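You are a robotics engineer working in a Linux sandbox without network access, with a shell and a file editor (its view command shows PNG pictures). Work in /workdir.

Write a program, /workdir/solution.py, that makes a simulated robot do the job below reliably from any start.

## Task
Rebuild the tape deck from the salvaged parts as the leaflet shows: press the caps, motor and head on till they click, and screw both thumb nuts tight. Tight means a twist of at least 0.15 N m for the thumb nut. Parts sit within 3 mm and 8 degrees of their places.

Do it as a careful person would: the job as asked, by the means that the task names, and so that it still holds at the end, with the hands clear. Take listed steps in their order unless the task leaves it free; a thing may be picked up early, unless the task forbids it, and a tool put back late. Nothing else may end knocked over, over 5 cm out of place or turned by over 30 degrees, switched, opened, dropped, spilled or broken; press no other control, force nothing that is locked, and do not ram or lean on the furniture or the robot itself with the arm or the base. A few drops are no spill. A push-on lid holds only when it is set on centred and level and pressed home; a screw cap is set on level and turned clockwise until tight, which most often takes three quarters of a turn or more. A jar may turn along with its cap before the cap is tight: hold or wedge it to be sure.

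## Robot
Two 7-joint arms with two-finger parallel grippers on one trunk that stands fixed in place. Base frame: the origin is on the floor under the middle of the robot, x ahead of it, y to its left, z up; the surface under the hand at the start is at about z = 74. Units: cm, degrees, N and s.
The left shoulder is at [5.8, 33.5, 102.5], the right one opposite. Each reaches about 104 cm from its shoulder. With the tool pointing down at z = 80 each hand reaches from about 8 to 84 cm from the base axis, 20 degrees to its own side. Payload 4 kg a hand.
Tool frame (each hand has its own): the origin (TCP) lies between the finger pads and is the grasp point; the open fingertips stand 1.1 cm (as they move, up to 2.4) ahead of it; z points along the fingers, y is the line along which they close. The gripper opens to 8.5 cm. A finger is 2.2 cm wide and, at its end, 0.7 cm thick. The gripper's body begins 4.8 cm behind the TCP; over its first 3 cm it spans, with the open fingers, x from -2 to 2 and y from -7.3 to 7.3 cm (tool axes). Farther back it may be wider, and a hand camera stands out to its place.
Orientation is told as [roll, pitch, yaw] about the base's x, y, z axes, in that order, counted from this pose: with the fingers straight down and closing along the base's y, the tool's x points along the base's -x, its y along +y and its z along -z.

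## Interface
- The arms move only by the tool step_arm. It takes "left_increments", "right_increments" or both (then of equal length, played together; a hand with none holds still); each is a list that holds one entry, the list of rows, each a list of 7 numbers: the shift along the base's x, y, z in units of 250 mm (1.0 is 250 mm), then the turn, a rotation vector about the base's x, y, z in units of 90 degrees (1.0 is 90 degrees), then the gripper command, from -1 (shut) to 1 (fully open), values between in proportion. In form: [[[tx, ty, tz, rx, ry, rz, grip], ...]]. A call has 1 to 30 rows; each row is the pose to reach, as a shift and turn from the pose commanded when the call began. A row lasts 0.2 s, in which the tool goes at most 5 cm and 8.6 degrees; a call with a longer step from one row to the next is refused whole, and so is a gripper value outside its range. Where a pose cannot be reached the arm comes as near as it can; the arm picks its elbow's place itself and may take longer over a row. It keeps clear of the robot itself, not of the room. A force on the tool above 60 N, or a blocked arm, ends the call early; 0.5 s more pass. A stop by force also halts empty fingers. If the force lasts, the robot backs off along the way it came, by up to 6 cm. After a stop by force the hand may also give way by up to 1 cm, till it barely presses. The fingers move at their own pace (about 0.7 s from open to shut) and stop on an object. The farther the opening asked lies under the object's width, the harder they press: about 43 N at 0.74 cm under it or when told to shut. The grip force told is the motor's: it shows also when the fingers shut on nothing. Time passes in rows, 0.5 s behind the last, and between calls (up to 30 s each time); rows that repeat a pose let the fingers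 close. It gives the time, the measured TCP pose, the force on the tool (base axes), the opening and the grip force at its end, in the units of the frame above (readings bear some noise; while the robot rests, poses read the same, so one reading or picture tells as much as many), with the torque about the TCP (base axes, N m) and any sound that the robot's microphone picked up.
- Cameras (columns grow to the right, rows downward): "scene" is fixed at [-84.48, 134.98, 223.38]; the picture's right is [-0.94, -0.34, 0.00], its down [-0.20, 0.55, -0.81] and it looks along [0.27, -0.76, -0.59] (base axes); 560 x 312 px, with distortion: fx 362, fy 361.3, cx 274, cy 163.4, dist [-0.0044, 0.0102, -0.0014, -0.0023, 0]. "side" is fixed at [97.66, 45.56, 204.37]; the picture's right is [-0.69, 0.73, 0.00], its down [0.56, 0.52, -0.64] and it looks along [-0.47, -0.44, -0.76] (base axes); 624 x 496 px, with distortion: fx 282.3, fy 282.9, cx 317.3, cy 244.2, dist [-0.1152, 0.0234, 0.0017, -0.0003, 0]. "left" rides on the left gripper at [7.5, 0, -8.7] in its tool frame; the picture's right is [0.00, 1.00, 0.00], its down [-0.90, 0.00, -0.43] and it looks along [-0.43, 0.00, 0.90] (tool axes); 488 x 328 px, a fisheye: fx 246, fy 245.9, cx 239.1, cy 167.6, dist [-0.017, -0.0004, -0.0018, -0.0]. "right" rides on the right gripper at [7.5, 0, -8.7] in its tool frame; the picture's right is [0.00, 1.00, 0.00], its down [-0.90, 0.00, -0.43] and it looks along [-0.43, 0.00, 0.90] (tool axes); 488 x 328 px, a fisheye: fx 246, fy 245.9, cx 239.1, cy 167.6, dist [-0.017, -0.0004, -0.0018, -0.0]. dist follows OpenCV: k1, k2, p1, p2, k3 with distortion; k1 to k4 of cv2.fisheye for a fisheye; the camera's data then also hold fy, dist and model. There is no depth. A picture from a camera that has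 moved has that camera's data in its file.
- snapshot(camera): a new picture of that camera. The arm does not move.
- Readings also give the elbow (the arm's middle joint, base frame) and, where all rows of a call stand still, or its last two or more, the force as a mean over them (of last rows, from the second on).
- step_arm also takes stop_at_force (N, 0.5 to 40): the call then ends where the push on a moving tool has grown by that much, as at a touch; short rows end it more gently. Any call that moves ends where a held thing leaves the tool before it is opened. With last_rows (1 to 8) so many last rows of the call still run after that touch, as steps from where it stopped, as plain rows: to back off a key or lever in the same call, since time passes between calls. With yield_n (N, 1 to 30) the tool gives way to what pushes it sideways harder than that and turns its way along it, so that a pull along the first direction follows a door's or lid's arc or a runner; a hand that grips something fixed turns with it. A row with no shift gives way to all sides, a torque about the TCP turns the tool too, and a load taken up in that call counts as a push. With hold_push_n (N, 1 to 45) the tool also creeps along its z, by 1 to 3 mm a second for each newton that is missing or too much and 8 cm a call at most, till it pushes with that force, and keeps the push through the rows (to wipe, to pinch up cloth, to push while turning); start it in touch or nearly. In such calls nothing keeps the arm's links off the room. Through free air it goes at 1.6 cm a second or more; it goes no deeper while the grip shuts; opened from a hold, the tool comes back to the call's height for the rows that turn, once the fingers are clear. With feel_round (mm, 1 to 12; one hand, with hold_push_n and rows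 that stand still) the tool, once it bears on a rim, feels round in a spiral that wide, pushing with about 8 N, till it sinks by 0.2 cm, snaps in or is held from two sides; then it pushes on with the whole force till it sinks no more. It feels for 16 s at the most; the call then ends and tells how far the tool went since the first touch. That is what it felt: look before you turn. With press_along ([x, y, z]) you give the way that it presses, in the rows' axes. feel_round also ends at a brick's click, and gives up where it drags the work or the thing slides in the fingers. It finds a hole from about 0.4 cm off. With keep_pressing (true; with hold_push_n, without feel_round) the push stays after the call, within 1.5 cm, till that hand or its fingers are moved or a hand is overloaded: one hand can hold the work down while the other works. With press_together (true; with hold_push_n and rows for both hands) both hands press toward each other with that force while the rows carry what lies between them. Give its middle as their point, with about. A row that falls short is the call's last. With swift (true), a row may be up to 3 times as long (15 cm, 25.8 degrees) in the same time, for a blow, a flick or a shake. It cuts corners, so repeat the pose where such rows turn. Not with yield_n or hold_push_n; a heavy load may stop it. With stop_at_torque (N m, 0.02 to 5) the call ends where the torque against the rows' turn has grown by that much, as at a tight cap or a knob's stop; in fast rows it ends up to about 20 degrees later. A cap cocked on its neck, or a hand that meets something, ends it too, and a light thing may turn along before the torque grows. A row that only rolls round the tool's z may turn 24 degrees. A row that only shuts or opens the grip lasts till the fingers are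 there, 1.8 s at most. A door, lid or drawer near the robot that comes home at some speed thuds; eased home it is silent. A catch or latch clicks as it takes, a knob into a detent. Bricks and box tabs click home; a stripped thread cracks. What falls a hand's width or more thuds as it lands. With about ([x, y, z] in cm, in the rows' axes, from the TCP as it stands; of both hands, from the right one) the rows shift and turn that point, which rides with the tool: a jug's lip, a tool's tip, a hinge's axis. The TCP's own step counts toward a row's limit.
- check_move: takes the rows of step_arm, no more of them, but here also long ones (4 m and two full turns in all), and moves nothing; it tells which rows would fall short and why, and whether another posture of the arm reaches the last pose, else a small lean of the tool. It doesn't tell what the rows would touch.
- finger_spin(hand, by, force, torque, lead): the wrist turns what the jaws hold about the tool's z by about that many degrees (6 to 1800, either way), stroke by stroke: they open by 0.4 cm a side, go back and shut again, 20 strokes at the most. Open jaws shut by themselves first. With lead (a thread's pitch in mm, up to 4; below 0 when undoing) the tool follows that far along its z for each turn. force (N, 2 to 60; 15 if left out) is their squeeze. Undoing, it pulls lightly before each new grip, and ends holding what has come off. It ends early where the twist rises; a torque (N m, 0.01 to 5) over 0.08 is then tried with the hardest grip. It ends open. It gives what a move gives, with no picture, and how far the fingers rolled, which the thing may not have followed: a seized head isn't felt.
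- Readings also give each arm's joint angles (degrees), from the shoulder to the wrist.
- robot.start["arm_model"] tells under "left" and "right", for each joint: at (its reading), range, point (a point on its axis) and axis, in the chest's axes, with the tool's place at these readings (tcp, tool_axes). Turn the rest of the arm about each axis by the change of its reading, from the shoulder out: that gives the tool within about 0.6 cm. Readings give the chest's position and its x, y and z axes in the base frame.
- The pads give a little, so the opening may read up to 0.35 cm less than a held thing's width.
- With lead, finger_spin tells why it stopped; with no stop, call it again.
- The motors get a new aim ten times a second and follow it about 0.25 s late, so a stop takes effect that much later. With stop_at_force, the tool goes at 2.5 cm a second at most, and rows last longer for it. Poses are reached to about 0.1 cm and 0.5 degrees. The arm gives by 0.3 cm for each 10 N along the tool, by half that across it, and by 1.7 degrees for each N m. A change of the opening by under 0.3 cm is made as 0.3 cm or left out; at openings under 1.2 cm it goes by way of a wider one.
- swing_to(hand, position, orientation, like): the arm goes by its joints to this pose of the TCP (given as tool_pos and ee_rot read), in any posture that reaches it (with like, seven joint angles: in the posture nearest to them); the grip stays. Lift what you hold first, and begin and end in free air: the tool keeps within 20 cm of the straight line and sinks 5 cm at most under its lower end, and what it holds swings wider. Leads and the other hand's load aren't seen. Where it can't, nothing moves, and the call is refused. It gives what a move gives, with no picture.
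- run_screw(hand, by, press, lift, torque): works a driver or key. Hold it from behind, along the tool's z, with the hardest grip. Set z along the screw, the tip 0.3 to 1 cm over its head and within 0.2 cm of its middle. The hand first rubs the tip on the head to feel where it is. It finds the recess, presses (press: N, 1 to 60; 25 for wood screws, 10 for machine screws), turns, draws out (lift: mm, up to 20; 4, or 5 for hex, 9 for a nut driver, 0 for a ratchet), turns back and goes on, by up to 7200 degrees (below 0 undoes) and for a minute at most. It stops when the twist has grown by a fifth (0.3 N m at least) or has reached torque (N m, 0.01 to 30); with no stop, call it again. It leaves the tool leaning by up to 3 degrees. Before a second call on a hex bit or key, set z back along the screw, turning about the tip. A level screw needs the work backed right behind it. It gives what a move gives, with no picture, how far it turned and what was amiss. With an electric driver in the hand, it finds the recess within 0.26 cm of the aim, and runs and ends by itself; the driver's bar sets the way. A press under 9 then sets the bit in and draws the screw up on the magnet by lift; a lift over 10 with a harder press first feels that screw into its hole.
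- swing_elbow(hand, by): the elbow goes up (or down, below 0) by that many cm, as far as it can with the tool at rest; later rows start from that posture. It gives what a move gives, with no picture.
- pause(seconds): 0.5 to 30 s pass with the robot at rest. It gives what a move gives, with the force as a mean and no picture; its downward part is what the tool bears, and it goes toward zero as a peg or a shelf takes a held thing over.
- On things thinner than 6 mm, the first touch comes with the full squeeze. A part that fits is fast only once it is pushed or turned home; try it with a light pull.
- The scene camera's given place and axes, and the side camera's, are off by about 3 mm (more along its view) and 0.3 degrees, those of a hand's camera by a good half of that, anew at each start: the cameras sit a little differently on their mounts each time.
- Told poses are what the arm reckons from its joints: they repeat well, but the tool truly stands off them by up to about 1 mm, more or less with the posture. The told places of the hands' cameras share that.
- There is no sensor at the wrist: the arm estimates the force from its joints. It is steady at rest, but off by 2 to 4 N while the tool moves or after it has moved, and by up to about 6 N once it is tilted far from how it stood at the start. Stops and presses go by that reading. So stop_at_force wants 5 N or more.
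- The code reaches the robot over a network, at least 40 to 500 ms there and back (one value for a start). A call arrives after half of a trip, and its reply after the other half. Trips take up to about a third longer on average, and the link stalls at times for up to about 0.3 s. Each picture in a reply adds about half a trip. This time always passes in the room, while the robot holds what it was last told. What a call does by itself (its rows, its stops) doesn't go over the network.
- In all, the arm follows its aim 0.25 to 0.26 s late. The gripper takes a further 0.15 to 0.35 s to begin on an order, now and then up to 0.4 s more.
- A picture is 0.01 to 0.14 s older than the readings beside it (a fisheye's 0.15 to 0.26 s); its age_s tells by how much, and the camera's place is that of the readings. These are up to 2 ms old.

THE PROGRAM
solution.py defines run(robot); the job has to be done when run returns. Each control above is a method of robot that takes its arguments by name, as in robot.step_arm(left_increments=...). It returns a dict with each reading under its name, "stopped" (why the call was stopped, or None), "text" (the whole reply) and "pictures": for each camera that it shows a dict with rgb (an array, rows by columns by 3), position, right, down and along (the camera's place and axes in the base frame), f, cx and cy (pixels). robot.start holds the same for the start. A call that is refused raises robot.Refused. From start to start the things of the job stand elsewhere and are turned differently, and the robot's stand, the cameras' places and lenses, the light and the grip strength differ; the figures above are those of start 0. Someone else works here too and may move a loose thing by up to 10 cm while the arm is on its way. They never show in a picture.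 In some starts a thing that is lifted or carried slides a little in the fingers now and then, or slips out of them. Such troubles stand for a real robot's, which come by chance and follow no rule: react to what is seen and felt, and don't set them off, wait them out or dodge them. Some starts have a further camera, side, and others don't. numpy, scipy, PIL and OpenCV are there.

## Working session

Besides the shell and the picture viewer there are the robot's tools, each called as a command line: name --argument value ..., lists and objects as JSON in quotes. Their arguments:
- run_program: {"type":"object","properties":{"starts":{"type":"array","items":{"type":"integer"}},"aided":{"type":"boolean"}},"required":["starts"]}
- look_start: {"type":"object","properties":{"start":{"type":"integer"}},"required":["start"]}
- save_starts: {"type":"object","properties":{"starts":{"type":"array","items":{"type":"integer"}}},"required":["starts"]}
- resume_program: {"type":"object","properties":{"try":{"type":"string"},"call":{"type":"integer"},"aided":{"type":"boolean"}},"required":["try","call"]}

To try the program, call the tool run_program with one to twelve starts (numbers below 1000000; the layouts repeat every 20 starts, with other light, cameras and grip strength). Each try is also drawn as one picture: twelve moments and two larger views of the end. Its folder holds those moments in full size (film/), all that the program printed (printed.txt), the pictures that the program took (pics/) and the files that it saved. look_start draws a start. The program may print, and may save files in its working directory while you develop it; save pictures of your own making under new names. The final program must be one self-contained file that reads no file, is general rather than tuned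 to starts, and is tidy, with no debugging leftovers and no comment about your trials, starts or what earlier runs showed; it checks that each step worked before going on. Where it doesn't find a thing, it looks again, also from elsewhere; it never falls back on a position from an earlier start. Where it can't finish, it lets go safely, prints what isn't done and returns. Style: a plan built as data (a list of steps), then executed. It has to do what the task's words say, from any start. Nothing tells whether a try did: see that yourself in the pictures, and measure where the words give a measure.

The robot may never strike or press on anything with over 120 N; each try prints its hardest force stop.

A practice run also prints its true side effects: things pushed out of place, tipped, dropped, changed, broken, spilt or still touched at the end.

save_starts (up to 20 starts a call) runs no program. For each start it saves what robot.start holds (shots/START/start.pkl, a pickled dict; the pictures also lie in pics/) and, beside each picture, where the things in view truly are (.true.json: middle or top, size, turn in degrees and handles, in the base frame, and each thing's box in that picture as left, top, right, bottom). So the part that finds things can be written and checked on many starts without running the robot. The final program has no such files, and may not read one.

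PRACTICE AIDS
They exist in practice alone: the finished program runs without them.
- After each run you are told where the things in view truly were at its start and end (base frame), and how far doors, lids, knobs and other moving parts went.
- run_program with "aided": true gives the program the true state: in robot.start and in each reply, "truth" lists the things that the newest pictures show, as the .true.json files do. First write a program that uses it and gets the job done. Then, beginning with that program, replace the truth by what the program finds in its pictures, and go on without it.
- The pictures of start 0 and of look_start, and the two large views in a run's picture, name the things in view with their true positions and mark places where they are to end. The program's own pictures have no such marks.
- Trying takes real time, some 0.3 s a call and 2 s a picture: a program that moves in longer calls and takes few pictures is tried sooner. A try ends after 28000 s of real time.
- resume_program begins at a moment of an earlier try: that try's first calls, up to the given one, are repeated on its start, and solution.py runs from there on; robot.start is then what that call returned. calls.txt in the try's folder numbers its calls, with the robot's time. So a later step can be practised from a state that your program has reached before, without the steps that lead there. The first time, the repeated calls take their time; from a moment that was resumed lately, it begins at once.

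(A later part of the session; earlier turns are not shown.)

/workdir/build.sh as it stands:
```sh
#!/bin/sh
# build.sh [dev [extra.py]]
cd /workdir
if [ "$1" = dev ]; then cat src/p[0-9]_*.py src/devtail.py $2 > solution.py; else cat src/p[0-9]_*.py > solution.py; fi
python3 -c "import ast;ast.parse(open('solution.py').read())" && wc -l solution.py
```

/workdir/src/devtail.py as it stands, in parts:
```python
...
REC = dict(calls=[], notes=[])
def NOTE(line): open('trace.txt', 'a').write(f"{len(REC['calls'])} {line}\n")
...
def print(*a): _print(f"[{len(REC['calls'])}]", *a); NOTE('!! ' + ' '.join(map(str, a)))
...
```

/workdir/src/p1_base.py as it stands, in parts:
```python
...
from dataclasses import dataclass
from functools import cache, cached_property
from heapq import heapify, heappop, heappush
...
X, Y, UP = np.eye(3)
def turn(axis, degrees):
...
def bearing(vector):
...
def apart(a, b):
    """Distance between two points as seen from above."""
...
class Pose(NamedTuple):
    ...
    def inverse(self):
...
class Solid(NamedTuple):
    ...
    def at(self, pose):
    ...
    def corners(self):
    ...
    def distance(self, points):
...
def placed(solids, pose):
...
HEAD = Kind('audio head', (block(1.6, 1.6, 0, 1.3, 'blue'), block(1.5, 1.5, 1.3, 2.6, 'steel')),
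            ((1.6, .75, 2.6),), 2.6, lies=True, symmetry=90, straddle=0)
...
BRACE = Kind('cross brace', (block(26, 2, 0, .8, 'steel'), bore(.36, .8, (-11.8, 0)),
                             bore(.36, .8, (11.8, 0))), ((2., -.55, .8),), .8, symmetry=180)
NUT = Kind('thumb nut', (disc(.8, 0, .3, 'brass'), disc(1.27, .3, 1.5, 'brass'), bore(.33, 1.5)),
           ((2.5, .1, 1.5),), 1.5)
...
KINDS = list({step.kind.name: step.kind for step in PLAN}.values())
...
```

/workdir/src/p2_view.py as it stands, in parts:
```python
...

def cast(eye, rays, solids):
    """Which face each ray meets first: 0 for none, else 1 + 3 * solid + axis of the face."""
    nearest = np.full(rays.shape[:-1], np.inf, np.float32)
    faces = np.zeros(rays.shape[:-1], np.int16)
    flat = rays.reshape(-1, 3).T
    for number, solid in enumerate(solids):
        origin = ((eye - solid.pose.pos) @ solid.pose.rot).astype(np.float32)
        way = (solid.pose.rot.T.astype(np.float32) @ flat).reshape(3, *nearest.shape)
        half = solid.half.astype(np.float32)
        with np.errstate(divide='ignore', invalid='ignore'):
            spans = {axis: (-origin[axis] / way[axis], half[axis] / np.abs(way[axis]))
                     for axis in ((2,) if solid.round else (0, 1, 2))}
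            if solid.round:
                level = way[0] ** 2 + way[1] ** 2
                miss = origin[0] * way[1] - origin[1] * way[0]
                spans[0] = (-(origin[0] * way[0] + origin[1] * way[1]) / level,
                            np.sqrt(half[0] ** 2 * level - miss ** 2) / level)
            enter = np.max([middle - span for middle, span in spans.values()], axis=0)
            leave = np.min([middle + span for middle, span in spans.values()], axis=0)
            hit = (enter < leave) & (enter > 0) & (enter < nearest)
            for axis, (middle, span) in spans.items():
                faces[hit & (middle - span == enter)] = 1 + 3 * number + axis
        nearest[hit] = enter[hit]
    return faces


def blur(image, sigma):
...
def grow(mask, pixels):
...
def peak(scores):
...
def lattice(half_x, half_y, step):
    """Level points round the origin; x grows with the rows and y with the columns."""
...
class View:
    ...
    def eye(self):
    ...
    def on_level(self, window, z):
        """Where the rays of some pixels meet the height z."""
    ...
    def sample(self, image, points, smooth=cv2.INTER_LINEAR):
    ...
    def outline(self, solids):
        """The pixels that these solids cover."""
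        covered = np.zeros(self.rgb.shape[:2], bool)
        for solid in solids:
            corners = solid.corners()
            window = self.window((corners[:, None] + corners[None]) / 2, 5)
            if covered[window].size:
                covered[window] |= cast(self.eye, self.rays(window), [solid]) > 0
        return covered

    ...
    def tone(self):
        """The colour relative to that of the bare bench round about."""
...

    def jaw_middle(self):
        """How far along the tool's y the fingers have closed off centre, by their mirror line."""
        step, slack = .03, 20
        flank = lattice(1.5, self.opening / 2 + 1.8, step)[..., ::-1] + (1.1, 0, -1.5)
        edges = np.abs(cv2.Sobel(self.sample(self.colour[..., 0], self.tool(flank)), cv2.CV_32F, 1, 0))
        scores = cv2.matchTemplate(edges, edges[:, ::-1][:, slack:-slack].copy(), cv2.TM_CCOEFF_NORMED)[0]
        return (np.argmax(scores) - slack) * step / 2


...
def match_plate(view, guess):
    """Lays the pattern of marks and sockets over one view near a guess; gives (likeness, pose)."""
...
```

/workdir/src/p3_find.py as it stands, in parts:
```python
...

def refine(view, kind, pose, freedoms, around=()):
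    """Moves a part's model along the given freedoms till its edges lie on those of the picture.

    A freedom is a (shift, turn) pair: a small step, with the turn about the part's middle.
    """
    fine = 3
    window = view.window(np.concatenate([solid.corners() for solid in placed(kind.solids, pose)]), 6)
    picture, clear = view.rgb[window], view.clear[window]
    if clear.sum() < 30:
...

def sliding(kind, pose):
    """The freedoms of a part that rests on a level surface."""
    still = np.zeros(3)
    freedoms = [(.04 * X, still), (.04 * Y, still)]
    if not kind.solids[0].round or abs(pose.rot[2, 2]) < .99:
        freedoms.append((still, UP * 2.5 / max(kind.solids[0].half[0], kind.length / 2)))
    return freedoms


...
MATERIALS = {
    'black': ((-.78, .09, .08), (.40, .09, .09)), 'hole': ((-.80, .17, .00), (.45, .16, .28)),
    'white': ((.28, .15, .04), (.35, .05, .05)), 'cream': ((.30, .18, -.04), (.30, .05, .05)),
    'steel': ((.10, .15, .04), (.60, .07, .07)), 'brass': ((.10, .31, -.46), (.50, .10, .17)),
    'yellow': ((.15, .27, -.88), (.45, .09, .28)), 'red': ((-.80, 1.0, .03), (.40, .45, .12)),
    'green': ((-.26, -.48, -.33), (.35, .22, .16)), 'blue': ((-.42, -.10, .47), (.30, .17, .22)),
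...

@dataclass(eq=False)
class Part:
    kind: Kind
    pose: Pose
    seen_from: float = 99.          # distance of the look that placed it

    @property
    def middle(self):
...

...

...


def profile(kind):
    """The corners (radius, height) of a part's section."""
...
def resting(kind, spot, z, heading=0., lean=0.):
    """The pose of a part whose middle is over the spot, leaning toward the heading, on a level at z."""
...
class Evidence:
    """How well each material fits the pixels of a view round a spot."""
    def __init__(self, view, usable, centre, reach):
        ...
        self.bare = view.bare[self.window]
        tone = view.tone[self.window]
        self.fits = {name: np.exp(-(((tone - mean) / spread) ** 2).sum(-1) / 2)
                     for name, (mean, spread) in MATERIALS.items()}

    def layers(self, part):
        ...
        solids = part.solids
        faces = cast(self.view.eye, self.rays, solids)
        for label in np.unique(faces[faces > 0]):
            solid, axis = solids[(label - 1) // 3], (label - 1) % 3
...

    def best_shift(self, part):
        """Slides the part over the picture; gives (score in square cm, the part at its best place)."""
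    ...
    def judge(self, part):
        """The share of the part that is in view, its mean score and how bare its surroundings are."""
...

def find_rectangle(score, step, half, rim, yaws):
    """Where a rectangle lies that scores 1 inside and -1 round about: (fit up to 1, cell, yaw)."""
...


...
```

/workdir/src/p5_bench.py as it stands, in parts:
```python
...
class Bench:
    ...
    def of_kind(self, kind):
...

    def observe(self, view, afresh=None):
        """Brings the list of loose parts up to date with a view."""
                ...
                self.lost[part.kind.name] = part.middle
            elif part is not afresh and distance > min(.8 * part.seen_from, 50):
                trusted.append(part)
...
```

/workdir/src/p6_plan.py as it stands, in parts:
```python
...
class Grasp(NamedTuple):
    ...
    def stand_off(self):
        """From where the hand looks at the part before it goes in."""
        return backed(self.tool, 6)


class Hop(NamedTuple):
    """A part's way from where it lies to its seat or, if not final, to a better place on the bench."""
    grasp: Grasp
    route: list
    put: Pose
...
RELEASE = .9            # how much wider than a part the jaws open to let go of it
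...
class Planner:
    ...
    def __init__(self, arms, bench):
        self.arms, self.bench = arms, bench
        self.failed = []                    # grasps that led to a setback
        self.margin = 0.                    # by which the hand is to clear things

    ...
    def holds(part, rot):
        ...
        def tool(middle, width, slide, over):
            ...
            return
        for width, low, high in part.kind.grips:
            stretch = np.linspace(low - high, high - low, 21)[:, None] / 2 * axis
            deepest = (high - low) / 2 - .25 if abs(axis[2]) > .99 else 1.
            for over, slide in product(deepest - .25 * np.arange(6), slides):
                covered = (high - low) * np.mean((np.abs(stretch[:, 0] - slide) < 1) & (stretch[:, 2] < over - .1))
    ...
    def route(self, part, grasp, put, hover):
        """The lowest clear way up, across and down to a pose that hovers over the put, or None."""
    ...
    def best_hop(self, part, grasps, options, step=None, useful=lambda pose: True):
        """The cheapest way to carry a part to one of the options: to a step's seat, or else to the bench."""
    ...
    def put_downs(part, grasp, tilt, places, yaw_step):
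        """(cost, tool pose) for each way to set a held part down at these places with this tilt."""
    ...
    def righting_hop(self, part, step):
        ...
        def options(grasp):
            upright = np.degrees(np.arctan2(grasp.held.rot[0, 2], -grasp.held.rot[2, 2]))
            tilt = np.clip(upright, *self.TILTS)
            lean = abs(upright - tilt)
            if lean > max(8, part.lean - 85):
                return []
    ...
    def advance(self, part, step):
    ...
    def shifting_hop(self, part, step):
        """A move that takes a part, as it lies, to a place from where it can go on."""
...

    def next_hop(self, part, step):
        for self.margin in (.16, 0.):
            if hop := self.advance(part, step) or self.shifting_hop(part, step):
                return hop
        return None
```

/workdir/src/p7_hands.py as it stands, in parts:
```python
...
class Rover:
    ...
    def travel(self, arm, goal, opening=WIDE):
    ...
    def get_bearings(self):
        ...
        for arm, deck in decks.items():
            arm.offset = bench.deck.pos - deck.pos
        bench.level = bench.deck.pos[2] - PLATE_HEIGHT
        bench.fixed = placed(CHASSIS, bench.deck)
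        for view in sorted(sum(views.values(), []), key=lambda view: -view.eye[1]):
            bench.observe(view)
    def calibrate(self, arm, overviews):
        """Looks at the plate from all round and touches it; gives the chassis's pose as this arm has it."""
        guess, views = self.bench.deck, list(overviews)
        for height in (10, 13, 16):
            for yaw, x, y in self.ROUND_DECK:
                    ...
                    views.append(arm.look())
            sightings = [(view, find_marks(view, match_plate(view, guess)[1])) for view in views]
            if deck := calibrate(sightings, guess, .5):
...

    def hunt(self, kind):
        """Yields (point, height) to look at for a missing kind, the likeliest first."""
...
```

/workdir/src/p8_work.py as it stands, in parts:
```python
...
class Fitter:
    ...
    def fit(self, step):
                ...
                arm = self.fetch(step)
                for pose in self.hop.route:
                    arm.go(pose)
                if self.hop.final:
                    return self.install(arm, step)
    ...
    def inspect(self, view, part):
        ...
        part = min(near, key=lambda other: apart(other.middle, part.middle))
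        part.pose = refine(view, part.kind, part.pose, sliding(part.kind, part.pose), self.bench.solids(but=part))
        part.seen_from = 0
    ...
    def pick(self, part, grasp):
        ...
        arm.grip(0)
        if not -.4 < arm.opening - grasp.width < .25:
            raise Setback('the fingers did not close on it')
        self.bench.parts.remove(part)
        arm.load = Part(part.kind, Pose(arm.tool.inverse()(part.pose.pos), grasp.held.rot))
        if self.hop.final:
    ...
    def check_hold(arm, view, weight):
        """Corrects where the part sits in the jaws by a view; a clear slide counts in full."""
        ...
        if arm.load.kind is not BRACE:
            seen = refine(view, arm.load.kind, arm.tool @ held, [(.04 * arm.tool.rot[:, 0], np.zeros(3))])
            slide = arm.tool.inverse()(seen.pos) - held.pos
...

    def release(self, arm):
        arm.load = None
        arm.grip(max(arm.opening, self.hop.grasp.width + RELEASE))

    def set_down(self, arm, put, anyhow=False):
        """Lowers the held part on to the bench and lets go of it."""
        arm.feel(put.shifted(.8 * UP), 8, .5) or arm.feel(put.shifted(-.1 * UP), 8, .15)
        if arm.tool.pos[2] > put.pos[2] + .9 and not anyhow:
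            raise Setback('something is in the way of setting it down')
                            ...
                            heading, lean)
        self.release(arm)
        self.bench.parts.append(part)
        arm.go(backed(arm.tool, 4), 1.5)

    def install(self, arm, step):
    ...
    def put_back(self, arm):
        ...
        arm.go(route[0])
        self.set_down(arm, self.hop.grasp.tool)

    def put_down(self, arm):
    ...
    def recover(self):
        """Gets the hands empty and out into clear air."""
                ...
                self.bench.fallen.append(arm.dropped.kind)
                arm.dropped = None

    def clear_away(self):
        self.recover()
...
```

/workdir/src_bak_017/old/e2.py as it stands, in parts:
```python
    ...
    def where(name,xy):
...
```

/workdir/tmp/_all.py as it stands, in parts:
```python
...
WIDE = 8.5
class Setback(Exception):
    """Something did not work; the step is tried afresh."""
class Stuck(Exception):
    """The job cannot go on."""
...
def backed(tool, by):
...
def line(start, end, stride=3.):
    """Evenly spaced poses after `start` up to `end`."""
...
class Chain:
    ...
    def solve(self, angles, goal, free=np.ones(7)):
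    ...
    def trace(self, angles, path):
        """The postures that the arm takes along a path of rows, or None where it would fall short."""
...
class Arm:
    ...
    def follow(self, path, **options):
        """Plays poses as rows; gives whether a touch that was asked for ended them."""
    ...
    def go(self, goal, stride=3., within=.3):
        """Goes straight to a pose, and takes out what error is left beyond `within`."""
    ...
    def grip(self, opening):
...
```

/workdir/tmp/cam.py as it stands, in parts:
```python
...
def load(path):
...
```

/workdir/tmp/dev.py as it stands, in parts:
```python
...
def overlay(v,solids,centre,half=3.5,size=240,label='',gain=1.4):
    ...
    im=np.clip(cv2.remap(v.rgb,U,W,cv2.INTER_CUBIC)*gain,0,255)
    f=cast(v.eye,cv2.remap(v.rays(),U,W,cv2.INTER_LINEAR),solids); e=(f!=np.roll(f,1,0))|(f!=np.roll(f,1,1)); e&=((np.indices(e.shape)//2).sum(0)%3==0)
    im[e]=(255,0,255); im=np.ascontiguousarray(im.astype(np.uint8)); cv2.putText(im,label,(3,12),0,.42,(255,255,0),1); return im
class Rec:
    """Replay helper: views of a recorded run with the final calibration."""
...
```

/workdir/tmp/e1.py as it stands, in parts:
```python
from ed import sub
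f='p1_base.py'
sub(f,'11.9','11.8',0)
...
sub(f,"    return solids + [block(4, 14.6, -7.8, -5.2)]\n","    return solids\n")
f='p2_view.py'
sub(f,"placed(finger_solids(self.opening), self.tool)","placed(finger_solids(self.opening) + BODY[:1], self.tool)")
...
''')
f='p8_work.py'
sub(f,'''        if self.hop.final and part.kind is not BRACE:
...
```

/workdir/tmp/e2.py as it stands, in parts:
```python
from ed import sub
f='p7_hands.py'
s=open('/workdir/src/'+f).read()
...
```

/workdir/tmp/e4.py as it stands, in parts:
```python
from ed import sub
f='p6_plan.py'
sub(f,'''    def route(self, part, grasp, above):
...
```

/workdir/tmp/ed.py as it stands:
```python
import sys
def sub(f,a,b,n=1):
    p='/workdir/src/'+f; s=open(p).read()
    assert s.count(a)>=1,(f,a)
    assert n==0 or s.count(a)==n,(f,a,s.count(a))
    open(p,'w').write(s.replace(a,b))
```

View /workdir/tmp/v0.png

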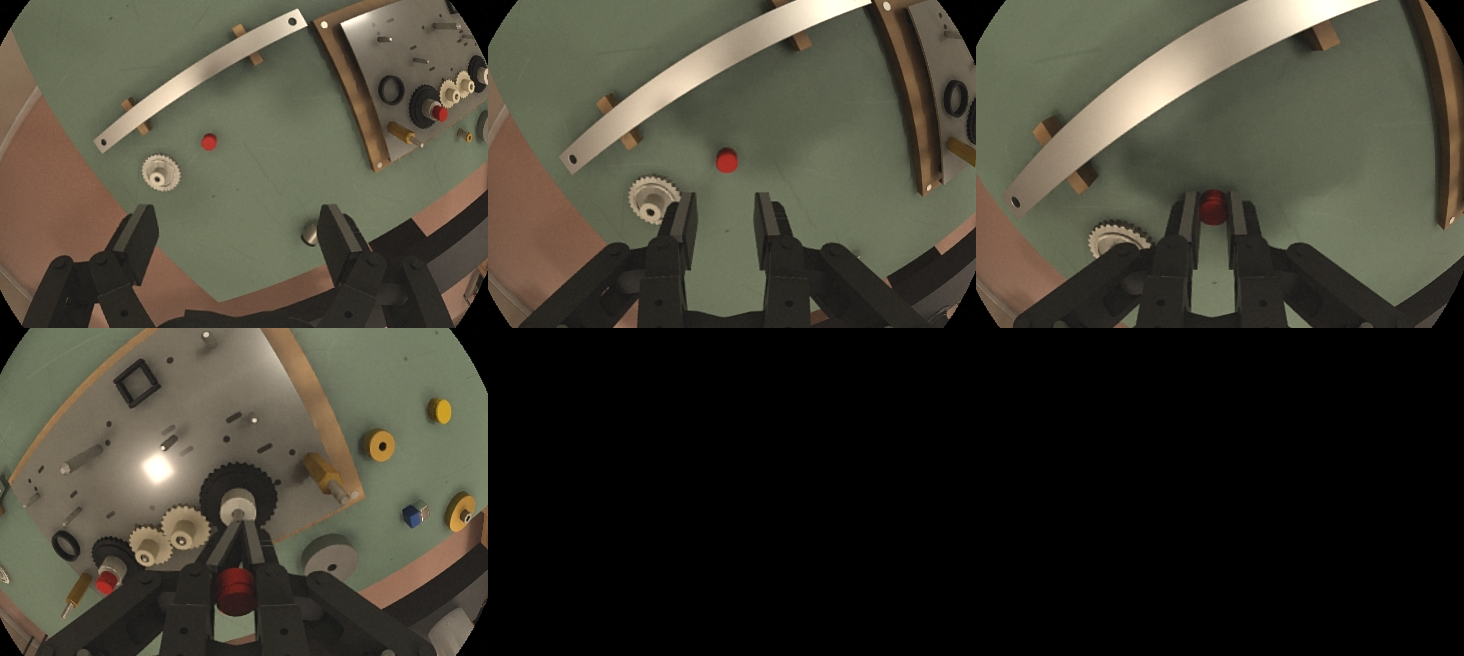

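```bash
cd /workdir/tmp && cat > wid.py <<'E'
from dev import *
import re,collections
D=collections.defaultdict(list)
for run in sys.argv[1:]:
    r=Rec(run); C=r.R['calls']; T=open(r.dir+'/trace.txt').read().split('\n')
    plans=[(int(l.split()[0]),re.search(r'plan (.*?) at',l)[1],'final' in l) for l in T if ' plan ' in l]
    cur=None
    for n,(k,kw,L) in enumerate(C,1):
        if k!='step_arm' or n<plans[0][0]: 
            if k=='finger_spin' and cur: D[cur['kind']].append(cur); cur=None
            continue
        h='left' if 'left_increments' in kw else 'right'; g=kw[h+'_increments'][0][-1][6]; w=L[h+'_width']
        if cur and (g>-1 or 'stop_at_force' in kw or w<.5):
            if w<.5: cur['ws'].append(w)
            D[cur['kind']].append(cur); cur=None
        elif cur: cur['ws'].append(w)
        elif g==-1 and w>.5 and 'stop_at_force' in C[n-2][1] and C[n-2][1]['stop_at_force']==9: cur=dict(run=run,n=n,kind=[p for p in plans if p[0]<n][-1][1],ws=[w],gf=L[h+'_grip_force'])
for k,R in D.items():
    W=np.array([c['ws'][0] for c in R]); d=[np.abs(np.array(c['ws'])-c['ws'][0]).max() for c in R]
    print(k,len(R),'w %.2f..%.2f'%(W.min(),W.max()),'gf %.0f..%.0f'%(min(c['gf'] for c in R),max(c['gf'] for c in R)),np.sort(d)[-4:])
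    for c,x in zip(R,d):
        if x>.07: print('      ',c['run'],c['n'],c['ws'])
E
OMP_NUM_THREADS=1 python3 wid.py $(cd ../runs; ls -d 018* 017*); for s in 33 37; do grep -B3 -A6 '!!.*slipped' ../runs/018_start$s/trace.txt | cut -c1-190; done
```

```text
idler gear 41 w 1.48..1.61 gf 30..43 [0.   0.   0.   0.03]
reel table 40 w 2.03..2.21 gf 29..43 [0.   0.   0.   2.04]
       017_start15 149 [2.04, 0.0]
reel cap 39 w 1.50..1.61 gf 30..43 [0.   0.   0.06 0.24]
       018_start28 220 [1.56, 1.36, 1.32, 1.32, 1.32, 1.32, 1.32, 1.32]
motor 44 w 2.43..3.61 gf 30..43 [0.   0.   0.   2.48]
       018_start33 271 [2.48, 0.0]
cam gear 19 w 1.65..1.81 gf 30..43 [0.   0.   0.   0.03]
flywheel 19 w 4.62..4.80 gf 29..43 [0. 0. 0. 0.]
audio head 51 w 1.59..2.60 gf 30..43 [0. 0. 0. 0.]
pinch roller 18 w 1.76..1.89 gf 30..43 [0.   0.   0.   0.03]
guide roller 36 w 1.35..1.48 gf 30..43 [0.   0.   0.   0.03]
lower drum 23 w 5.19..5.40 gf 30..43 [0.07 5.37 5.37 5.4 ]
       017_start16 529 [5.28, 5.28, 5.21, 5.21, 5.21, 5.21, 5.21, 5.21]
       018_start37 475 [5.37, 0.0]
       018_start37 489 [5.4, 0.0]
       018_start37 503 [5.37, 5.37, 0.0]
upper drum 27 w 5.21..5.40 gf 29..42 [0.   0.   5.25 5.25]
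       017_start11 492 [5.25, 5.25, 3.57, 0.0]
       018_start33 588 [5.25, 5.25, 0.63, 0.0]
drum cap 20 w 2.11..2.21 gf 30..43 [0. 0. 0. 0.]
cross brace 17 w 1.99..2.01 gf 30..43 [0. 0. 0. 0.]
thumb nut 63 w 2.40..2.50 gf 30..44 [2.48 2.48 2.48 2.49]
       017_start15 893 [2.49, 0.0]
       017_start16 639 [2.48, 0.0]
       017_start16 648 [2.48, 0.0]
       018_start33 721 [2.48, 2.48, 0.0]
263 plan motor at [39.6  37.71 75.23] lean 90: left stage pick (-76, -25) held [-1.61  0.    2.63] open 4.0 put (-56, 65) [40.49 36.2  76.55] cruise 78.9 0.4s
268 plan motor at [39.52 37.59 75.23] lean 90: left stage pick (-77, -25) held [-1.61  0.    2.63] open 4.0 put (-57, 65) [40.48 36.19 76.55] cruise 78.9 0.4s
272    # step_arm stopped in row 2 (left hand): the held thing left the tool; the commanded pose is now the measured one []
272 !! motor: it slipped out of the fingers
273    # step_arm stopped in row 3 (left hand): the held thing left the tool; the commanded pose is now the measured one []
273 !! left hand: stopped in row 3 (left hand): the held thing left the tool; the commanded pose is now the measured one
278    look_at [39.45 37.62 73.98] 17 [41.09 34.82 91.  ]
278 plan motor at [39.03 37.69 75.23] lean 90: left stage pick (-80, -25) held [-1.61  0.    2.63] open 4.0 put (-60, 65) [40.4  36.15 76.55] cruise 78.9 0.9s
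282 plan motor at [39.11 37.67 75.23] lean 90: left stage pick (-77, -25) held [-1.61  0.    2.63] open 4.0 put (-57, 65) [40.47 36.19 76.55] cruise 78.9 0.7s
292 plan motor at [39.57 37.69 75.78] lean 0: left final pick (-42, 0) held [0.   0.   3.38] open 4.0 put (-60, 0) [42.04 20.62 79.96] cruise 86.3 0.2s
--
585 plan upper drum at [ 41.97 -39.97  74.79] lean 0: right final pick (60, 0) held [0.   0.   2.27] open 6.9 put (90, 0) [46.44 10.63 80.65] cruise 85.4 0.3s
591    # step_arm stopped in row 11 (right hand): the held thing left the tool; the commanded pose is now the measured one []
591 !! upper drum: stopped in row 11 (right hand): the held thing left the tool; the commanded pose is now the measured one
592 !! right hand: it slipped out of the fingers
597    look_at [44.75 -9.25 73.98] 17 [44.82 -5.88 90.9 ]
597 plan upper drum at [ 43.53 -18.38  74.79] lean 0: right final pick (90, 0) held [0.   0.   2.27] open 6.9 put (90, 0) [46.44 10.63 80.65] cruise 85.4 0.3s
601 plan upper drum at [ 43.55 -18.38  74.79] lean 0: right final pick (90, 0) held [0.   0.   2.27] open 6.9 put (90, 0) [46.44 10.63 80.65] cruise 85.4 0.3s
612    in hand [-0.05 -0.11  2.31] from [-0.05 -0.09  2.31] w 5.4
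617    seated d=[-0.12  0.04 -0.27] F=[-3.6 -0.3 -0.1] 
623    pressed proud=0.01 
--
711 plan thumb nut at [ 29.31 -37.77  74.74] lean 0: right stage pick (165, -15) held [0.21 0.   2.91] open 4.0 put (165, -15) [ 40.08 -32.52  76.85] cruise 78.8 1.0s
718 plan thumb nut at [ 29.27 -37.68  74.74] lean 0: right stage pick (165, -15) held [0.21 0.   2.91] open 4.0 put (165, -15) [ 40.08 -32.52  76.85] cruise 78.8 1.0s
723    # step_arm stopped in row 5 (right hand): the held thing left the tool; the commanded pose is now the measured one []
723 !! thumb nut: it slipped out of the fingers
729    look_at [ 39.49 -32.39  73.98] 17 [ 41.14 -29.55  90.96]
729 plan thumb nut at [ 35.23 -32.65  75.25] lean 90: right stage pick (-100, -25) held [-0.73 -0.    2.22] open 4.0 put (-60, 65) [ 52.9  -13.85  76.19] cruise 79.0 1.3s
733 plan thumb nut at [ 35.21 -32.61  75.25] lean 90: right stage pick (-104, -25) held [-0.73  0.    2.22] open 4.0 put (-64, 65) [ 52.79 -18.91  76.19] cruise 79.0 1.3s
742 plan thumb nut at [ 51.96 -17.3   74.74] lean 0: right final pick (-64, 0) held [0.   0.   2.73] open 4.0 put (-60, 0) [38.05 -1.68 84.11] cruise 87.3 0.3s
748 plan thumb nut at [ 52.15 -17.21  74.74] lean 0: right final pick (-60, 0) held [0.   0.   2.73] open 4.0 put (-60, 0) [38.05 -1.68 84.11] cruise 87.3 0.3s
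756    in hand [-0.13  0.16  2.73] from [-0.1   0.16  2.73] w 2.44
467 plan lower drum at [ 64.89 -24.76  74.9 ] lean 0: right final pick (-135, 0) held [0.   0.   2.27] open 6.9 put (-120, 0) [56.51 -4.56 78.86] cruise 85.4 0.1s
472 plan lower drum at [ 64.84 -24.69  74.9 ] lean 0: right final pick (-135, 0) held [0.   0.   2.27] open 6.9 put (-120, 0) [56.51 -4.56 78.86] cruise 85.4 0.1s
477    # step_arm stopped in row 5 (right hand): the held thing left the tool; the commanded pose is now the measured one []
477 !! lower drum: it slipped out of the fingers
482    look_at [ 64.85 -24.79  73.99] 17 [ 63.19 -27.65  90.9 ]
482 plan lower drum at [ 65.  -24.6  74.9] lean 0: right final pick (-90, 0) held [0.   0.   2.27] open 6.9 put (-90, 0) [56.51 -4.56 78.86] cruise 85.4 0.1s
486 plan lower drum at [ 64.99 -24.65  74.9 ] lean 0: right final pick (-90, 0) held [0.   0.   2.27] open 6.9 put (-90, 0) [56.51 -4.56 78.86] cruise 85.4 0.1s
491    # step_arm stopped in row 5 (right hand): the held thing left the tool; the commanded pose is now the measured one []
491 !! lower drum: it slipped out of the fingers
496    look_at [ 64.9  -24.63  73.99] 17 [ 64.85 -27.89  90.97]
496 plan lower drum at [ 65.59 -24.67  74.9 ] lean 0: right final pick (-45, 0) held [0.   0.   2.27] open 6.9 put (-60, 0) [56.51 -4.56 78.86] cruise 85.4 0.1s
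500 plan lower drum at [ 65.56 -24.61  74.9 ] lean 0: right final pick (-45, 0) held [0.   0.   2.27] open 6.9 put (-60, 0) [56.51 -4.56 78.86] cruise 85.4 0.1s
506    # step_arm stopped in row 3 (right hand): the held thing left the tool; the commanded pose is now the measured one ['heard: thud']
506 !! lower drum: it slipped out of the fingers
511    look_at [ 62.35 -17.58  73.99] 17 [ 63.99 -20.45  91.02]
511 plan lower drum at [ 64.48 -21.69  74.9 ] lean 0: right final pick (-60, 0) held [0.   0.   2.27] open 6.9 put (-60, 0) [56.51 -4.56 78.86] cruise 85.4 0.1s
515 plan lower drum at [ 64.53 -21.76  74.9 ] lean 0: right final pick (-60, 0) held [0.   0.   2.27] open 6.9 put (-60, 0) [56.51 -4.56 78.86] cruise 85.4 0.1s
523    in hand [-0.01 -0.06  2.32] from [ 0.   -0.05  2.32] w 5.4
526    seated d=[ 0.08  0.04 -0.07] F=[-0.3  0.9  1.2] 
532    pressed proud=0.01 
```

```bash
cd /workdir && cp -r src src_bak_018 && cd tmp && cat > e5.py <<'E'
from ed import sub
f='p3_find.py'
s=open('/workdir/src/'+f).read()
i=s.index('def refine('); j=s.index('def sliding(')
s=s[:i]+'''def edge_pull(view, solids_at, amounts, around):
    """How the edges in a view pull at a model that depends on some amounts: the normal equations."""
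    fine, solids = 3, solids_at(amounts)
    window = view.window(np.concatenate([solid.corners() for solid in solids]), 6)
    picture, clear = view.rgb[window], view.clear[window][..., None]
    if clear.sum() < 30:
        return np.zeros((len(amounts), len(amounts) + 1))
    rays = cv2.resize(view.rays(window), None, fx=fine, fy=fine)
    backdrop = cast(view.eye, rays, around)
    labels = np.unique(cast(view.eye, rays, solids, backdrop).faces)

    def shares(amounts):
        faces = cast(view.eye, rays, solids_at(amounts), backdrop).faces
        return np.array([blur(cv2.resize((faces == label).astype(np.float32), picture.shape[1::-1],
                                         interpolation=cv2.INTER_AREA), .8) for label in labels])[..., None]

    share = shares(amounts)
    colours = np.array([blur(picture * weight, 2.5) / (blur(weight, 2.5)[..., None] + 1e-12)
                        for weight in share ** 4 * clear + 1e-5 * share])
    error = picture - (share * colours).sum(0)
    slopes = [((shares(amounts + step) - shares(amounts - step)) * colours).sum(0) / 2
              for step in np.eye(len(amounts))]
    weight = clear / (20 + blur((error ** 2).sum(-1), 2))[..., None]
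    return np.tensordot(slopes * weight, slopes + [error], ([1, 2, 3],) * 2)


def refine(views, kind, pose, freedoms, around=()):
    """Moves a part's model along the given freedoms till its edges lie on those of the pictures.

    A freedom is a (shift, turn) pair: a small step, with the turn about the part's middle.
    """
    def moved(amounts):
        shift, spin = np.tensordot(amounts, np.array(freedoms), 1)
        middle, rot = pose(UP * kind.length / 2), turn(spin, 1)
        return Pose(middle + shift + rot @ (pose.pos - middle), rot @ pose.rot)

    around = [solid for solid in around if solid.distance(pose.pos) < kind.radius + 5]
    amounts = np.zeros(len(freedoms))
    for _ in range(9):
        pull = sum(edge_pull(view, lambda amounts: placed(kind.solids, moved(amounts)), amounts, around)
                   for view in views)
        step = np.linalg.solve(pull[:, :-1] + .05 * np.eye(len(freedoms)), pull[:, -1])
        amounts += np.clip(1.3 * step, -3, 3)
        if np.abs(step).max() < .08:
            break
    return moved(amounts)


'''+s[j:]
open('/workdir/src/'+f,'w').write(s)
sub(f,'''    seen_from: float = 99.          # distance of the look that placed it
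''','''    seen_from: float = 99.          # distance of the look that placed it
    astray: bool = False            # it has fallen on to other things and lies anyhow
''')
sub(f,'''

@dataclass(eq=False)''','''

def material_fits(tone):
    """For each material, how well it fits each pixel, from 0 to 1."""
    return {name: np.exp(-(((tone - mean) / spread) ** 2).sum(-1) / 2) for name, (mean, spread) in MATERIALS.items()}


def materials(solids):
    return {material for solid in solids for material in (solid.side, solid.end)} - {''}


@dataclass(eq=False)''')
sub(f,'''        tone = view.tone[self.window]
        self.fits = {name: np.exp(-(((tone - mean) / spread) ** 2).sum(-1) / 2)
                     for name, (mean, spread) in MATERIALS.items()}
''','''        self.fits = material_fits(view.tone[self.window])
''')
sub(f,"faces = cast(self.view.eye, self.rays, solids)\n","faces = cast(self.view.eye, self.rays, solids).faces\n")
sub(f,'''def find_rectangle(''','''def crossing(eyes, points, weights):
    """The point nearest to the lines of sight from some eyes through some points."""
    ways = [(point - eye) / np.linalg.norm(point - eye) for eye, point in zip(eyes, points)]
    across = [weight * (np.eye(3) - np.outer(way, way)) for way, weight in zip(ways, weights)]
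    return np.linalg.solve(sum(across), sum(part @ eye for part, eye in zip(across, eyes)))


def locate(sights, kind, places, around):
    """A part that lies anyhow at one of the places, from several (view, usable pixels), or None."""
    votes = 0
    for view, usable in sights:
        fits = material_fits(view.tone)
        likely = np.where(view.bare, -.2, np.max([fits[name] for name in materials(kind.solids) - {'hole'}], 0))
        votes += view.sample(blur(likely * usable, 7 * kind.radius), places)
    centre = places[peak(votes)]
    evidence = [Evidence(view, usable, centre, kind.radius + 2.5) for view, usable in sights]

    def settled(part):
        scores, shifted = zip(*(each.best_shift(part) for each in evidence))
        middle = crossing([view.eye for view, _ in sights], [each.middle for each in shifted],
                          np.maximum(scores, .01))
        return sum(scores), Part(kind, part.pose.shifted(middle - part.middle), 30, True)

    guesses = [Part(kind, resting(kind, centre, 0, heading, lean)) for lean in range(0, 181, 18)
               for heading in (range(0, 360, 24) if lean % 180 else (0, 30, 60) if kind is HEAD else (0,))]
    guesses = [Part(kind, guess.pose.shifted(centre - guess.middle)) for guess in guesses]
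    for keep in (8, 1):
        guesses = [part for _, part in sorted(map(settled, guesses), key=lambda pair: -pair[0])[:keep]]
    part, still = guesses[0], np.zeros(3)
    freedoms = [(.04 * axis, still) for axis in (X, Y, UP)] + [(still, 2 * UP), (still, 2 * part.pose.rot[:, 1])]
    part.pose = refine([view for view, _ in sights], kind, part.pose, freedoms, around)
    shown, fit, _ = np.transpose([each.judge(part) for each in evidence])
    return part if shown.sum() > .6 and shown @ fit > .2 * shown.sum() else None


def find_rectangle(''')
f='p2_view.py'
sub(f,'''def cast(eye, rays, solids):
    """Which face each ray meets first: 0 for none, else 1 + 3 * solid + axis of the face."""
    nearest = np.full(rays.shape[:-1], np.inf, np.float32)
    faces = np.zeros(rays.shape[:-1], np.int16)
''','''class Hits(NamedTuple):
    faces: np.ndarray       # 0 for none, else 1 + 3 * solid + axis of the face; negative in a backdrop
    depths: np.ndarray


def cast(eye, rays, solids, backdrop=None):
    """Which face each ray meets first, and how far away."""
    nearest = backdrop.depths.copy() if backdrop else np.full(rays.shape[:-1], np.inf, np.float32)
    faces = -backdrop.faces if backdrop else np.zeros(rays.shape[:-1], np.int16)
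''')
sub(f,"        nearest[hit] = enter[hit]\n    return faces","        nearest[hit] = enter[hit]\n    return Hits(faces, nearest)")
sub(f,"cast(self.eye, self.rays(window), [solid]) > 0","cast(self.eye, self.rays(window), [solid]).faces > 0")
sub(f,'''    def jaw_middle(self):''','''    def same_as(self, earlier, z):
        """The pixels that show what an earlier view from the same place showed, but for some shade."""
        old, nearby = earlier.sample(earlier.colour, self.on_level(np.s_[:, :], z)), np.ones((3, 3))
        change = self.colour - np.clip(self.colour, cv2.erode(old, nearby), cv2.dilate(old, nearby))
        return (np.hypot(change[..., 1], change[..., 2]) < .05) & (np.abs(change[..., 0] + .05) < .13)

    def jaw_middle(self):''')
f='p5_bench.py'
sub(f,"            elif part is not afresh and distance > min(.8 * part.seen_from, 50):","            elif part.astray or part is not afresh and distance > min(.8 * part.seen_from, 50):")
sub(f,'''    def observe(self''','''    def discount(self, view, earlier, kind):
        """Counts as bare what is in order in a view of the chassis; gives the pixels that could tell a part."""
        fits, known = material_fits(view.tone), self.solids() 
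        sought = np.max([fits[name] for name in materials(kind.solids) - {'hole'}], axis=0)
        covered, expected = np.zeros_like(view.clear), np.zeros_like(sought)
        for name in materials(known):
            mask = grow(view.outline([solid for solid in known if name in (solid.side, solid.end)]), 2)
            covered, expected = covered | mask, np.maximum(expected, fits[name] * mask)
        view.bare = view.bare | np.where(covered, expected > sought + .2, view.same_as(earlier, self.deck.pos[2]))
        return view.clear & (view.bare | ~covered | (sought > 3 * expected + .1))

    def observe(self''')
sub(f,"self.solids() \n","self.solids()\n")
f='p7_hands.py'
sub(f,"        self.arms, self.bench = arms, bench\n","        self.arms, self.bench = arms, bench\n        self.empty_deck = {}                # each hand's close views of the chassis as it came\n")
sub(f,'''        guess, views = self.bench.deck, list(overviews)
''','''        guess, views = self.bench.deck, self.empty_deck.setdefault(arm, [])
''')
sub(f,"match_plate(view, guess)[1])) for view in views]","match_plate(view, guess)[1])) for view in views + overviews]")
sub(f,'''            arm.offset = bench.deck.pos - deck.pos
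''','''            arm.offset = bench.deck.pos - deck.pos
            for view in views[arm] + self.empty_deck[arm]:
                view.told, view.tool = view.told.shifted(arm.offset), view.tool.shifted(arm.offset)
''')
s=open('/workdir/src/'+f).read()
i=s.index('    def hunt(')
s=s[:i]+'''    def search_deck(self, kind):
        """Looks for a part that has fallen on to the chassis, by what has changed there."""
        bench, sights = self.bench, []
        arm = max(self.arms, key=lambda arm: len(self.empty_deck[arm]) - arm.parked / 2)
        for earlier in self.empty_deck[arm][:6]:
            self.travel(arm, earlier.tool)
            view = arm.look()
            sights.append((view, bench.discount(view, earlier, kind)))
        places = bench.deck(np.concatenate([lattice(13, 18, .3) + z * UP for z in np.arange(-2, 6.5, .4)]))
        if part := locate(sights, kind, places, bench.solids()):
            bench.parts = [old for old in bench.parts if old.kind.grips or apart(old.middle, part.middle) > 3] + [part]

    def hunt(self, kind):
        """Yields the looks to take for a missing kind, the likeliest first."""
        bench = self.bench
        if kind.name in bench.lost:
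            last = np.array([*bench.lost[kind.name][:2], bench.level])
            yield partial(self.look_at, last, 17)
            if kind in bench.fallen and kind is not BRACE:
                yield partial(self.search_deck, kind)
            for aside in (Y, -Y, -X, X):
                yield partial(self.look_at, last + 9 * aside, 17)
        for part in sorted(bench.parts, key=lambda part: (part.kind is not kind, apart(part.middle, bench.deck.pos))):
            doubtful = part.kind is kind or len(bench.of_kind(part.kind)) > bench.wanted.count(part.kind)
            if doubtful and part in bench.parts and part.seen_from > 22 and apart(part.middle, bench.deck.pos) < 60:
                yield partial(self.look_at, part.middle, 8)
        for y, x in product((14, 28, 42, 0, -14, -28, -42, -56), (-14, 4, 22)):
            point = np.array([*bench.deck([x, y, 0])[:2], bench.level])
            if bench.map.at(bench.map.inland, point) > 0:
                yield partial(self.look_at, point, 17)

    def find(self, kind):
        """The loose parts of a kind that have been seen well; looks for one if there is none."""
        for look in self.hunt(kind):
            if any(part.seen_from < 75 for part in self.bench.of_kind(kind)):
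                break
            look()
        return [part for part in self.bench.of_kind(kind) if part.seen_from < 75]
'''
open('/workdir/src/'+f,'w').write(s)
sub('p1_base.py',"import cache, cached_property","import cache, cached_property, partial")
f='p6_plan.py'
sub(f,'''        for width, low, high in part.kind.grips:
            stretch = np.linspace(low - high, high - low, 21)[:, None] / 2 * axis
            deepest = (high - low) / 2 - .25 if abs(axis[2]) > .99 else 1.
''','''        rims = [(2 * radius, low, high) for (radius, low), (_, high) in profile(part.kind).reshape(-1, 2, 2)
                if radius > .5]
        for width, low, high in () if abs(axis[1]) > .3 else rims if part.astray else part.kind.grips:
            stretch = np.linspace(low - high, high - low, 21)[:, None] / 2 * axis
            deepest = (high - low) / 2 - .25 if abs(axis[2]) > .99 and not part.astray else 1.
''')
sub(f,'''    def next_hop(self, part, step):
        for self.margin in (.16, 0.):
            if hop := self.advance(part, step) or self.shifting_hop(part, step):
                return hop
''','''    def rescue_hop(self, part, step):
        """A move that takes a part off what it has fallen on, and stands it up if that is easy."""
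        places = self.places(part, step, 8)

        def options(grasp):
            tilt = grasp.upright if self.TILTS[0] < grasp.upright < self.TILTS[1] else grasp.tilt
            return self.put_downs(part, grasp, tilt, places, 30)

        grasps = self.grasps(part, self.arms, (0, 15, -15, 30, -30, 45), max(15, part.kind.symmetry))
        return self.best_hop(part, grasps, options)

    def next_hop(self, part, step):
        for self.margin in (.16, 0.):
            for way in (self.rescue_hop,) if part.astray else (self.advance, self.shifting_hop):
                if hop := way(part, step):
                    return hop
''')
sub(f,'''            upright = np.degrees(np.arctan2(grasp.held.rot[0, 2], -grasp.held.rot[2, 2]))
            tilt = np.clip(upright, *self.TILTS)
            lean = abs(upright - tilt)
''','''            tilt = np.clip(grasp.upright, *self.TILTS)
            lean = abs(grasp.upright - tilt)
''')
sub(f,'''        return backed(self.tool, 6)
''','''        return backed(self.tool, 6)

    @property
    def upright(self):
        """The hand's tilt at which the part would stand upright."""
        return np.degrees(np.arctan2(self.held.rot[0, 2], -self.held.rot[2, 2]))
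''')
f='p8_work.py'
sub(f,"refine(view, part.kind","refine([view], part.kind")
sub(f,"refine(view, arm.load.kind","refine([view], arm.load.kind")
sub(f,'''                for pose in self.hop.route:
                    arm.go(pose)
''','''                self.carry(arm)
''')
sub(f,'''    def release(self, arm):''','''    def carry(self, arm):
        opening = arm.opening
        for pose in self.hop.route:
            arm.go(pose)
            if abs(arm.opening - opening) > .12:
                self.bench.fallen.append(arm.load.kind)
                raise Setback('it has shifted in the fingers')

    def release(self, arm):''')
sub(f,"        if not -.4 < arm.opening - grasp.width < .25:","        if not (arm.opening > .8 if part.astray else -.4 < arm.opening - grasp.width < .25):")
sub(f,"Pose(arm.tool.inverse()(part.pose.pos), grasp.held.rot))","Pose(arm.tool.inverse()(part.pose.pos), grasp.held.rot), astray=part.astray)")
sub(f,"put.pos[2] + .9 and not anyhow:","put.pos[2] + .9 and not (anyhow or arm.load.astray):")
sub(f,'''        self.release(arm)
        self.bench.parts.append(part)
''','''        self.release(arm)
        self.bench.parts.append(part)
        self.bench.lost[part.kind.name] = part.middle
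''')
sub(f,"arm.grip(max(arm.opening, self.hop.grasp.width + RELEASE))","arm.grip(max(arm.opening, self.hop.grasp.width + RELEASE if arm.asked else arm.opening + RELEASE))" ) if 0 else None
sub(f,'''                arm.dropped = None
''','''                arm.dropped = None
        self.bench.parts = [part for part in self.bench.parts if not part.astray]
''')
sub(f,'''        self.set_down(arm, self.hop.grasp.tool)
''','''        if arm.load.astray:
            arm.go(route[1])
        self.set_down(arm, self.hop.put if arm.load.astray else self.hop.grasp.tool)
''')
sub('../tmp/dev.py',"cv2.INTER_LINEAR),solids); e=","cv2.INTER_LINEAR),solids).faces; e=")
E
python3 e5.py && cat > ../src/x_drop.py <<'E'

# ---- dev: lets go of parts over the chassis to practise the recovery
_carry, _fit = Fitter.carry, Fitter.fit
STATE = dict(drop=False, n=0)
def carry(self, arm):
    if not (self.hop.final and STATE['drop']): return _carry(self, arm)
    STATE['drop'] = False; rng = STATE['rng']; a, b = self.hop.route
    arm.go(a); arm.go(b)
    spot = self.bench.deck([rng.uniform(-9, 8), rng.uniform(-14, 14), 0]); way = turn(UP, rng.uniform(0, 360))[:, 0]
    end = Pose(np.array([*spot[:2], max(b.pos[2], 85.5)]), b.rot)
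    try: arm.go(end.shifted(-3 * way))
    except Setback: pass
    load, arm.load = arm.load, None; arm.asked = min(arm.opening + 2, WIDE)
    try: arm.follow(line(arm.tool, end.shifted(2 * way), 1.5))
    except Setback: pass
    arm.follow([arm.tool] * 6)
    arm.dropped = Part(load.kind, end @ load.pose); self.hop = None
    raise Setback('TEST DROP')
def fit(self, step):
    rng = STATE.setdefault('rng', np.random.default_rng(int(abs(self.arms[0].robot.start['pictures']['left']['rgb'].sum()))))
    STATE['drop'] = step.kind is not BRACE and rng.random() < .6
    if step.kind is NUT: self.screw = lambda arm: (_ for _ in ()).throw(Stuck('no screwing in this test'))
    try: _fit(self, step)
    except Stuck as e:
        print('SKIP', step.kind.name, e); self.recover(); self.bench.wanted.remove(step.kind)
        if step.kind is not NUT: STATE['n'] += 1
        if STATE['n'] > 1: raise
Fitter.carry, Fitter.fit = carry, fit
_locate = locate
def locate(sights, kind, places, around):
    t = time.process_time(); p = _locate(sights, kind, places, around); B = REC['F'].bench
    T = [(x['centre'], x['yaw'], x['tilt']) for c in REC['calls'][-3:] for x in c[2].get('truth') or [] if kind.name in x['name']]
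    NOTE(f"   locate {kind.name}: " + (f"{p.middle} lean {p.lean:.0f} head {bearing(p.pose.rot[:, 1]) - 90:.0f}" if p else 'NONE') + f" truth {T[-2:]} {time.process_time() - t:.0f}s")
    REC['notes'].append(dict(tag='locate', n=len(REC['calls']), kind=kind.name, pose=p and tuple(p.pose), fixed=[tuple(s) for s in B.fixed] and pickle.dumps([(tuple(s.pose), *s[1:]) for s in B.solids()])))
    return p
E
cat > q.py <<'E'
from dev import *
r=Rec('018_start28'); B=r.bench(); C=r.R['calls']
# regression of the reworked refine
for N in [N for N in r.R['notes'] if N['tag']=='hand'][:6]:
    class A: pass
    a=A(); k={k.name:k for k in KINDS}[N['kind']]; a.load=Part(k,Pose(*N['held'])); v=r.views[N['n']]; a.tool=v.tool
    t=time.time(); Fitter.check_hold(a,v,.5); print(a.load.pose.pos,N['seen'][0],round(time.time()-t,2))
E
OMP_NUM_THREADS=1 python3 q.py; cd ..; ./build.sh dev src/x_drop.py
```

```text
[0.1  0.15 3.2 ] [0.1  0.15 3.2 ] 0.05
[0.11 0.16 3.2 ] [0.1  0.16 3.2 ] 0.02
[-0.04  0.16  3.14] [-0.04  0.16  3.14] 0.03
[-0.05  0.2   3.14] [-0.05  0.2   3.14] 0.04
[-0.02  0.16  3.45] [-0.02  0.17  3.45] 0.04
[-0.03  0.18  3.45] [-0.02  0.18  3.45] 0.07
1954 solution.py
```

```bash
cd /workdir/tmp && python3 - <<'E'
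from ed import sub
sub('p8_work.py',"arm.grip(max(arm.opening, self.hop.grasp.width + RELEASE))","arm.grip(max(arm.opening, self.hop.grasp.width) + RELEASE)")
E
cd ..; ./build.sh dev src/x_drop.py
```

```text
1954 solution.py
```

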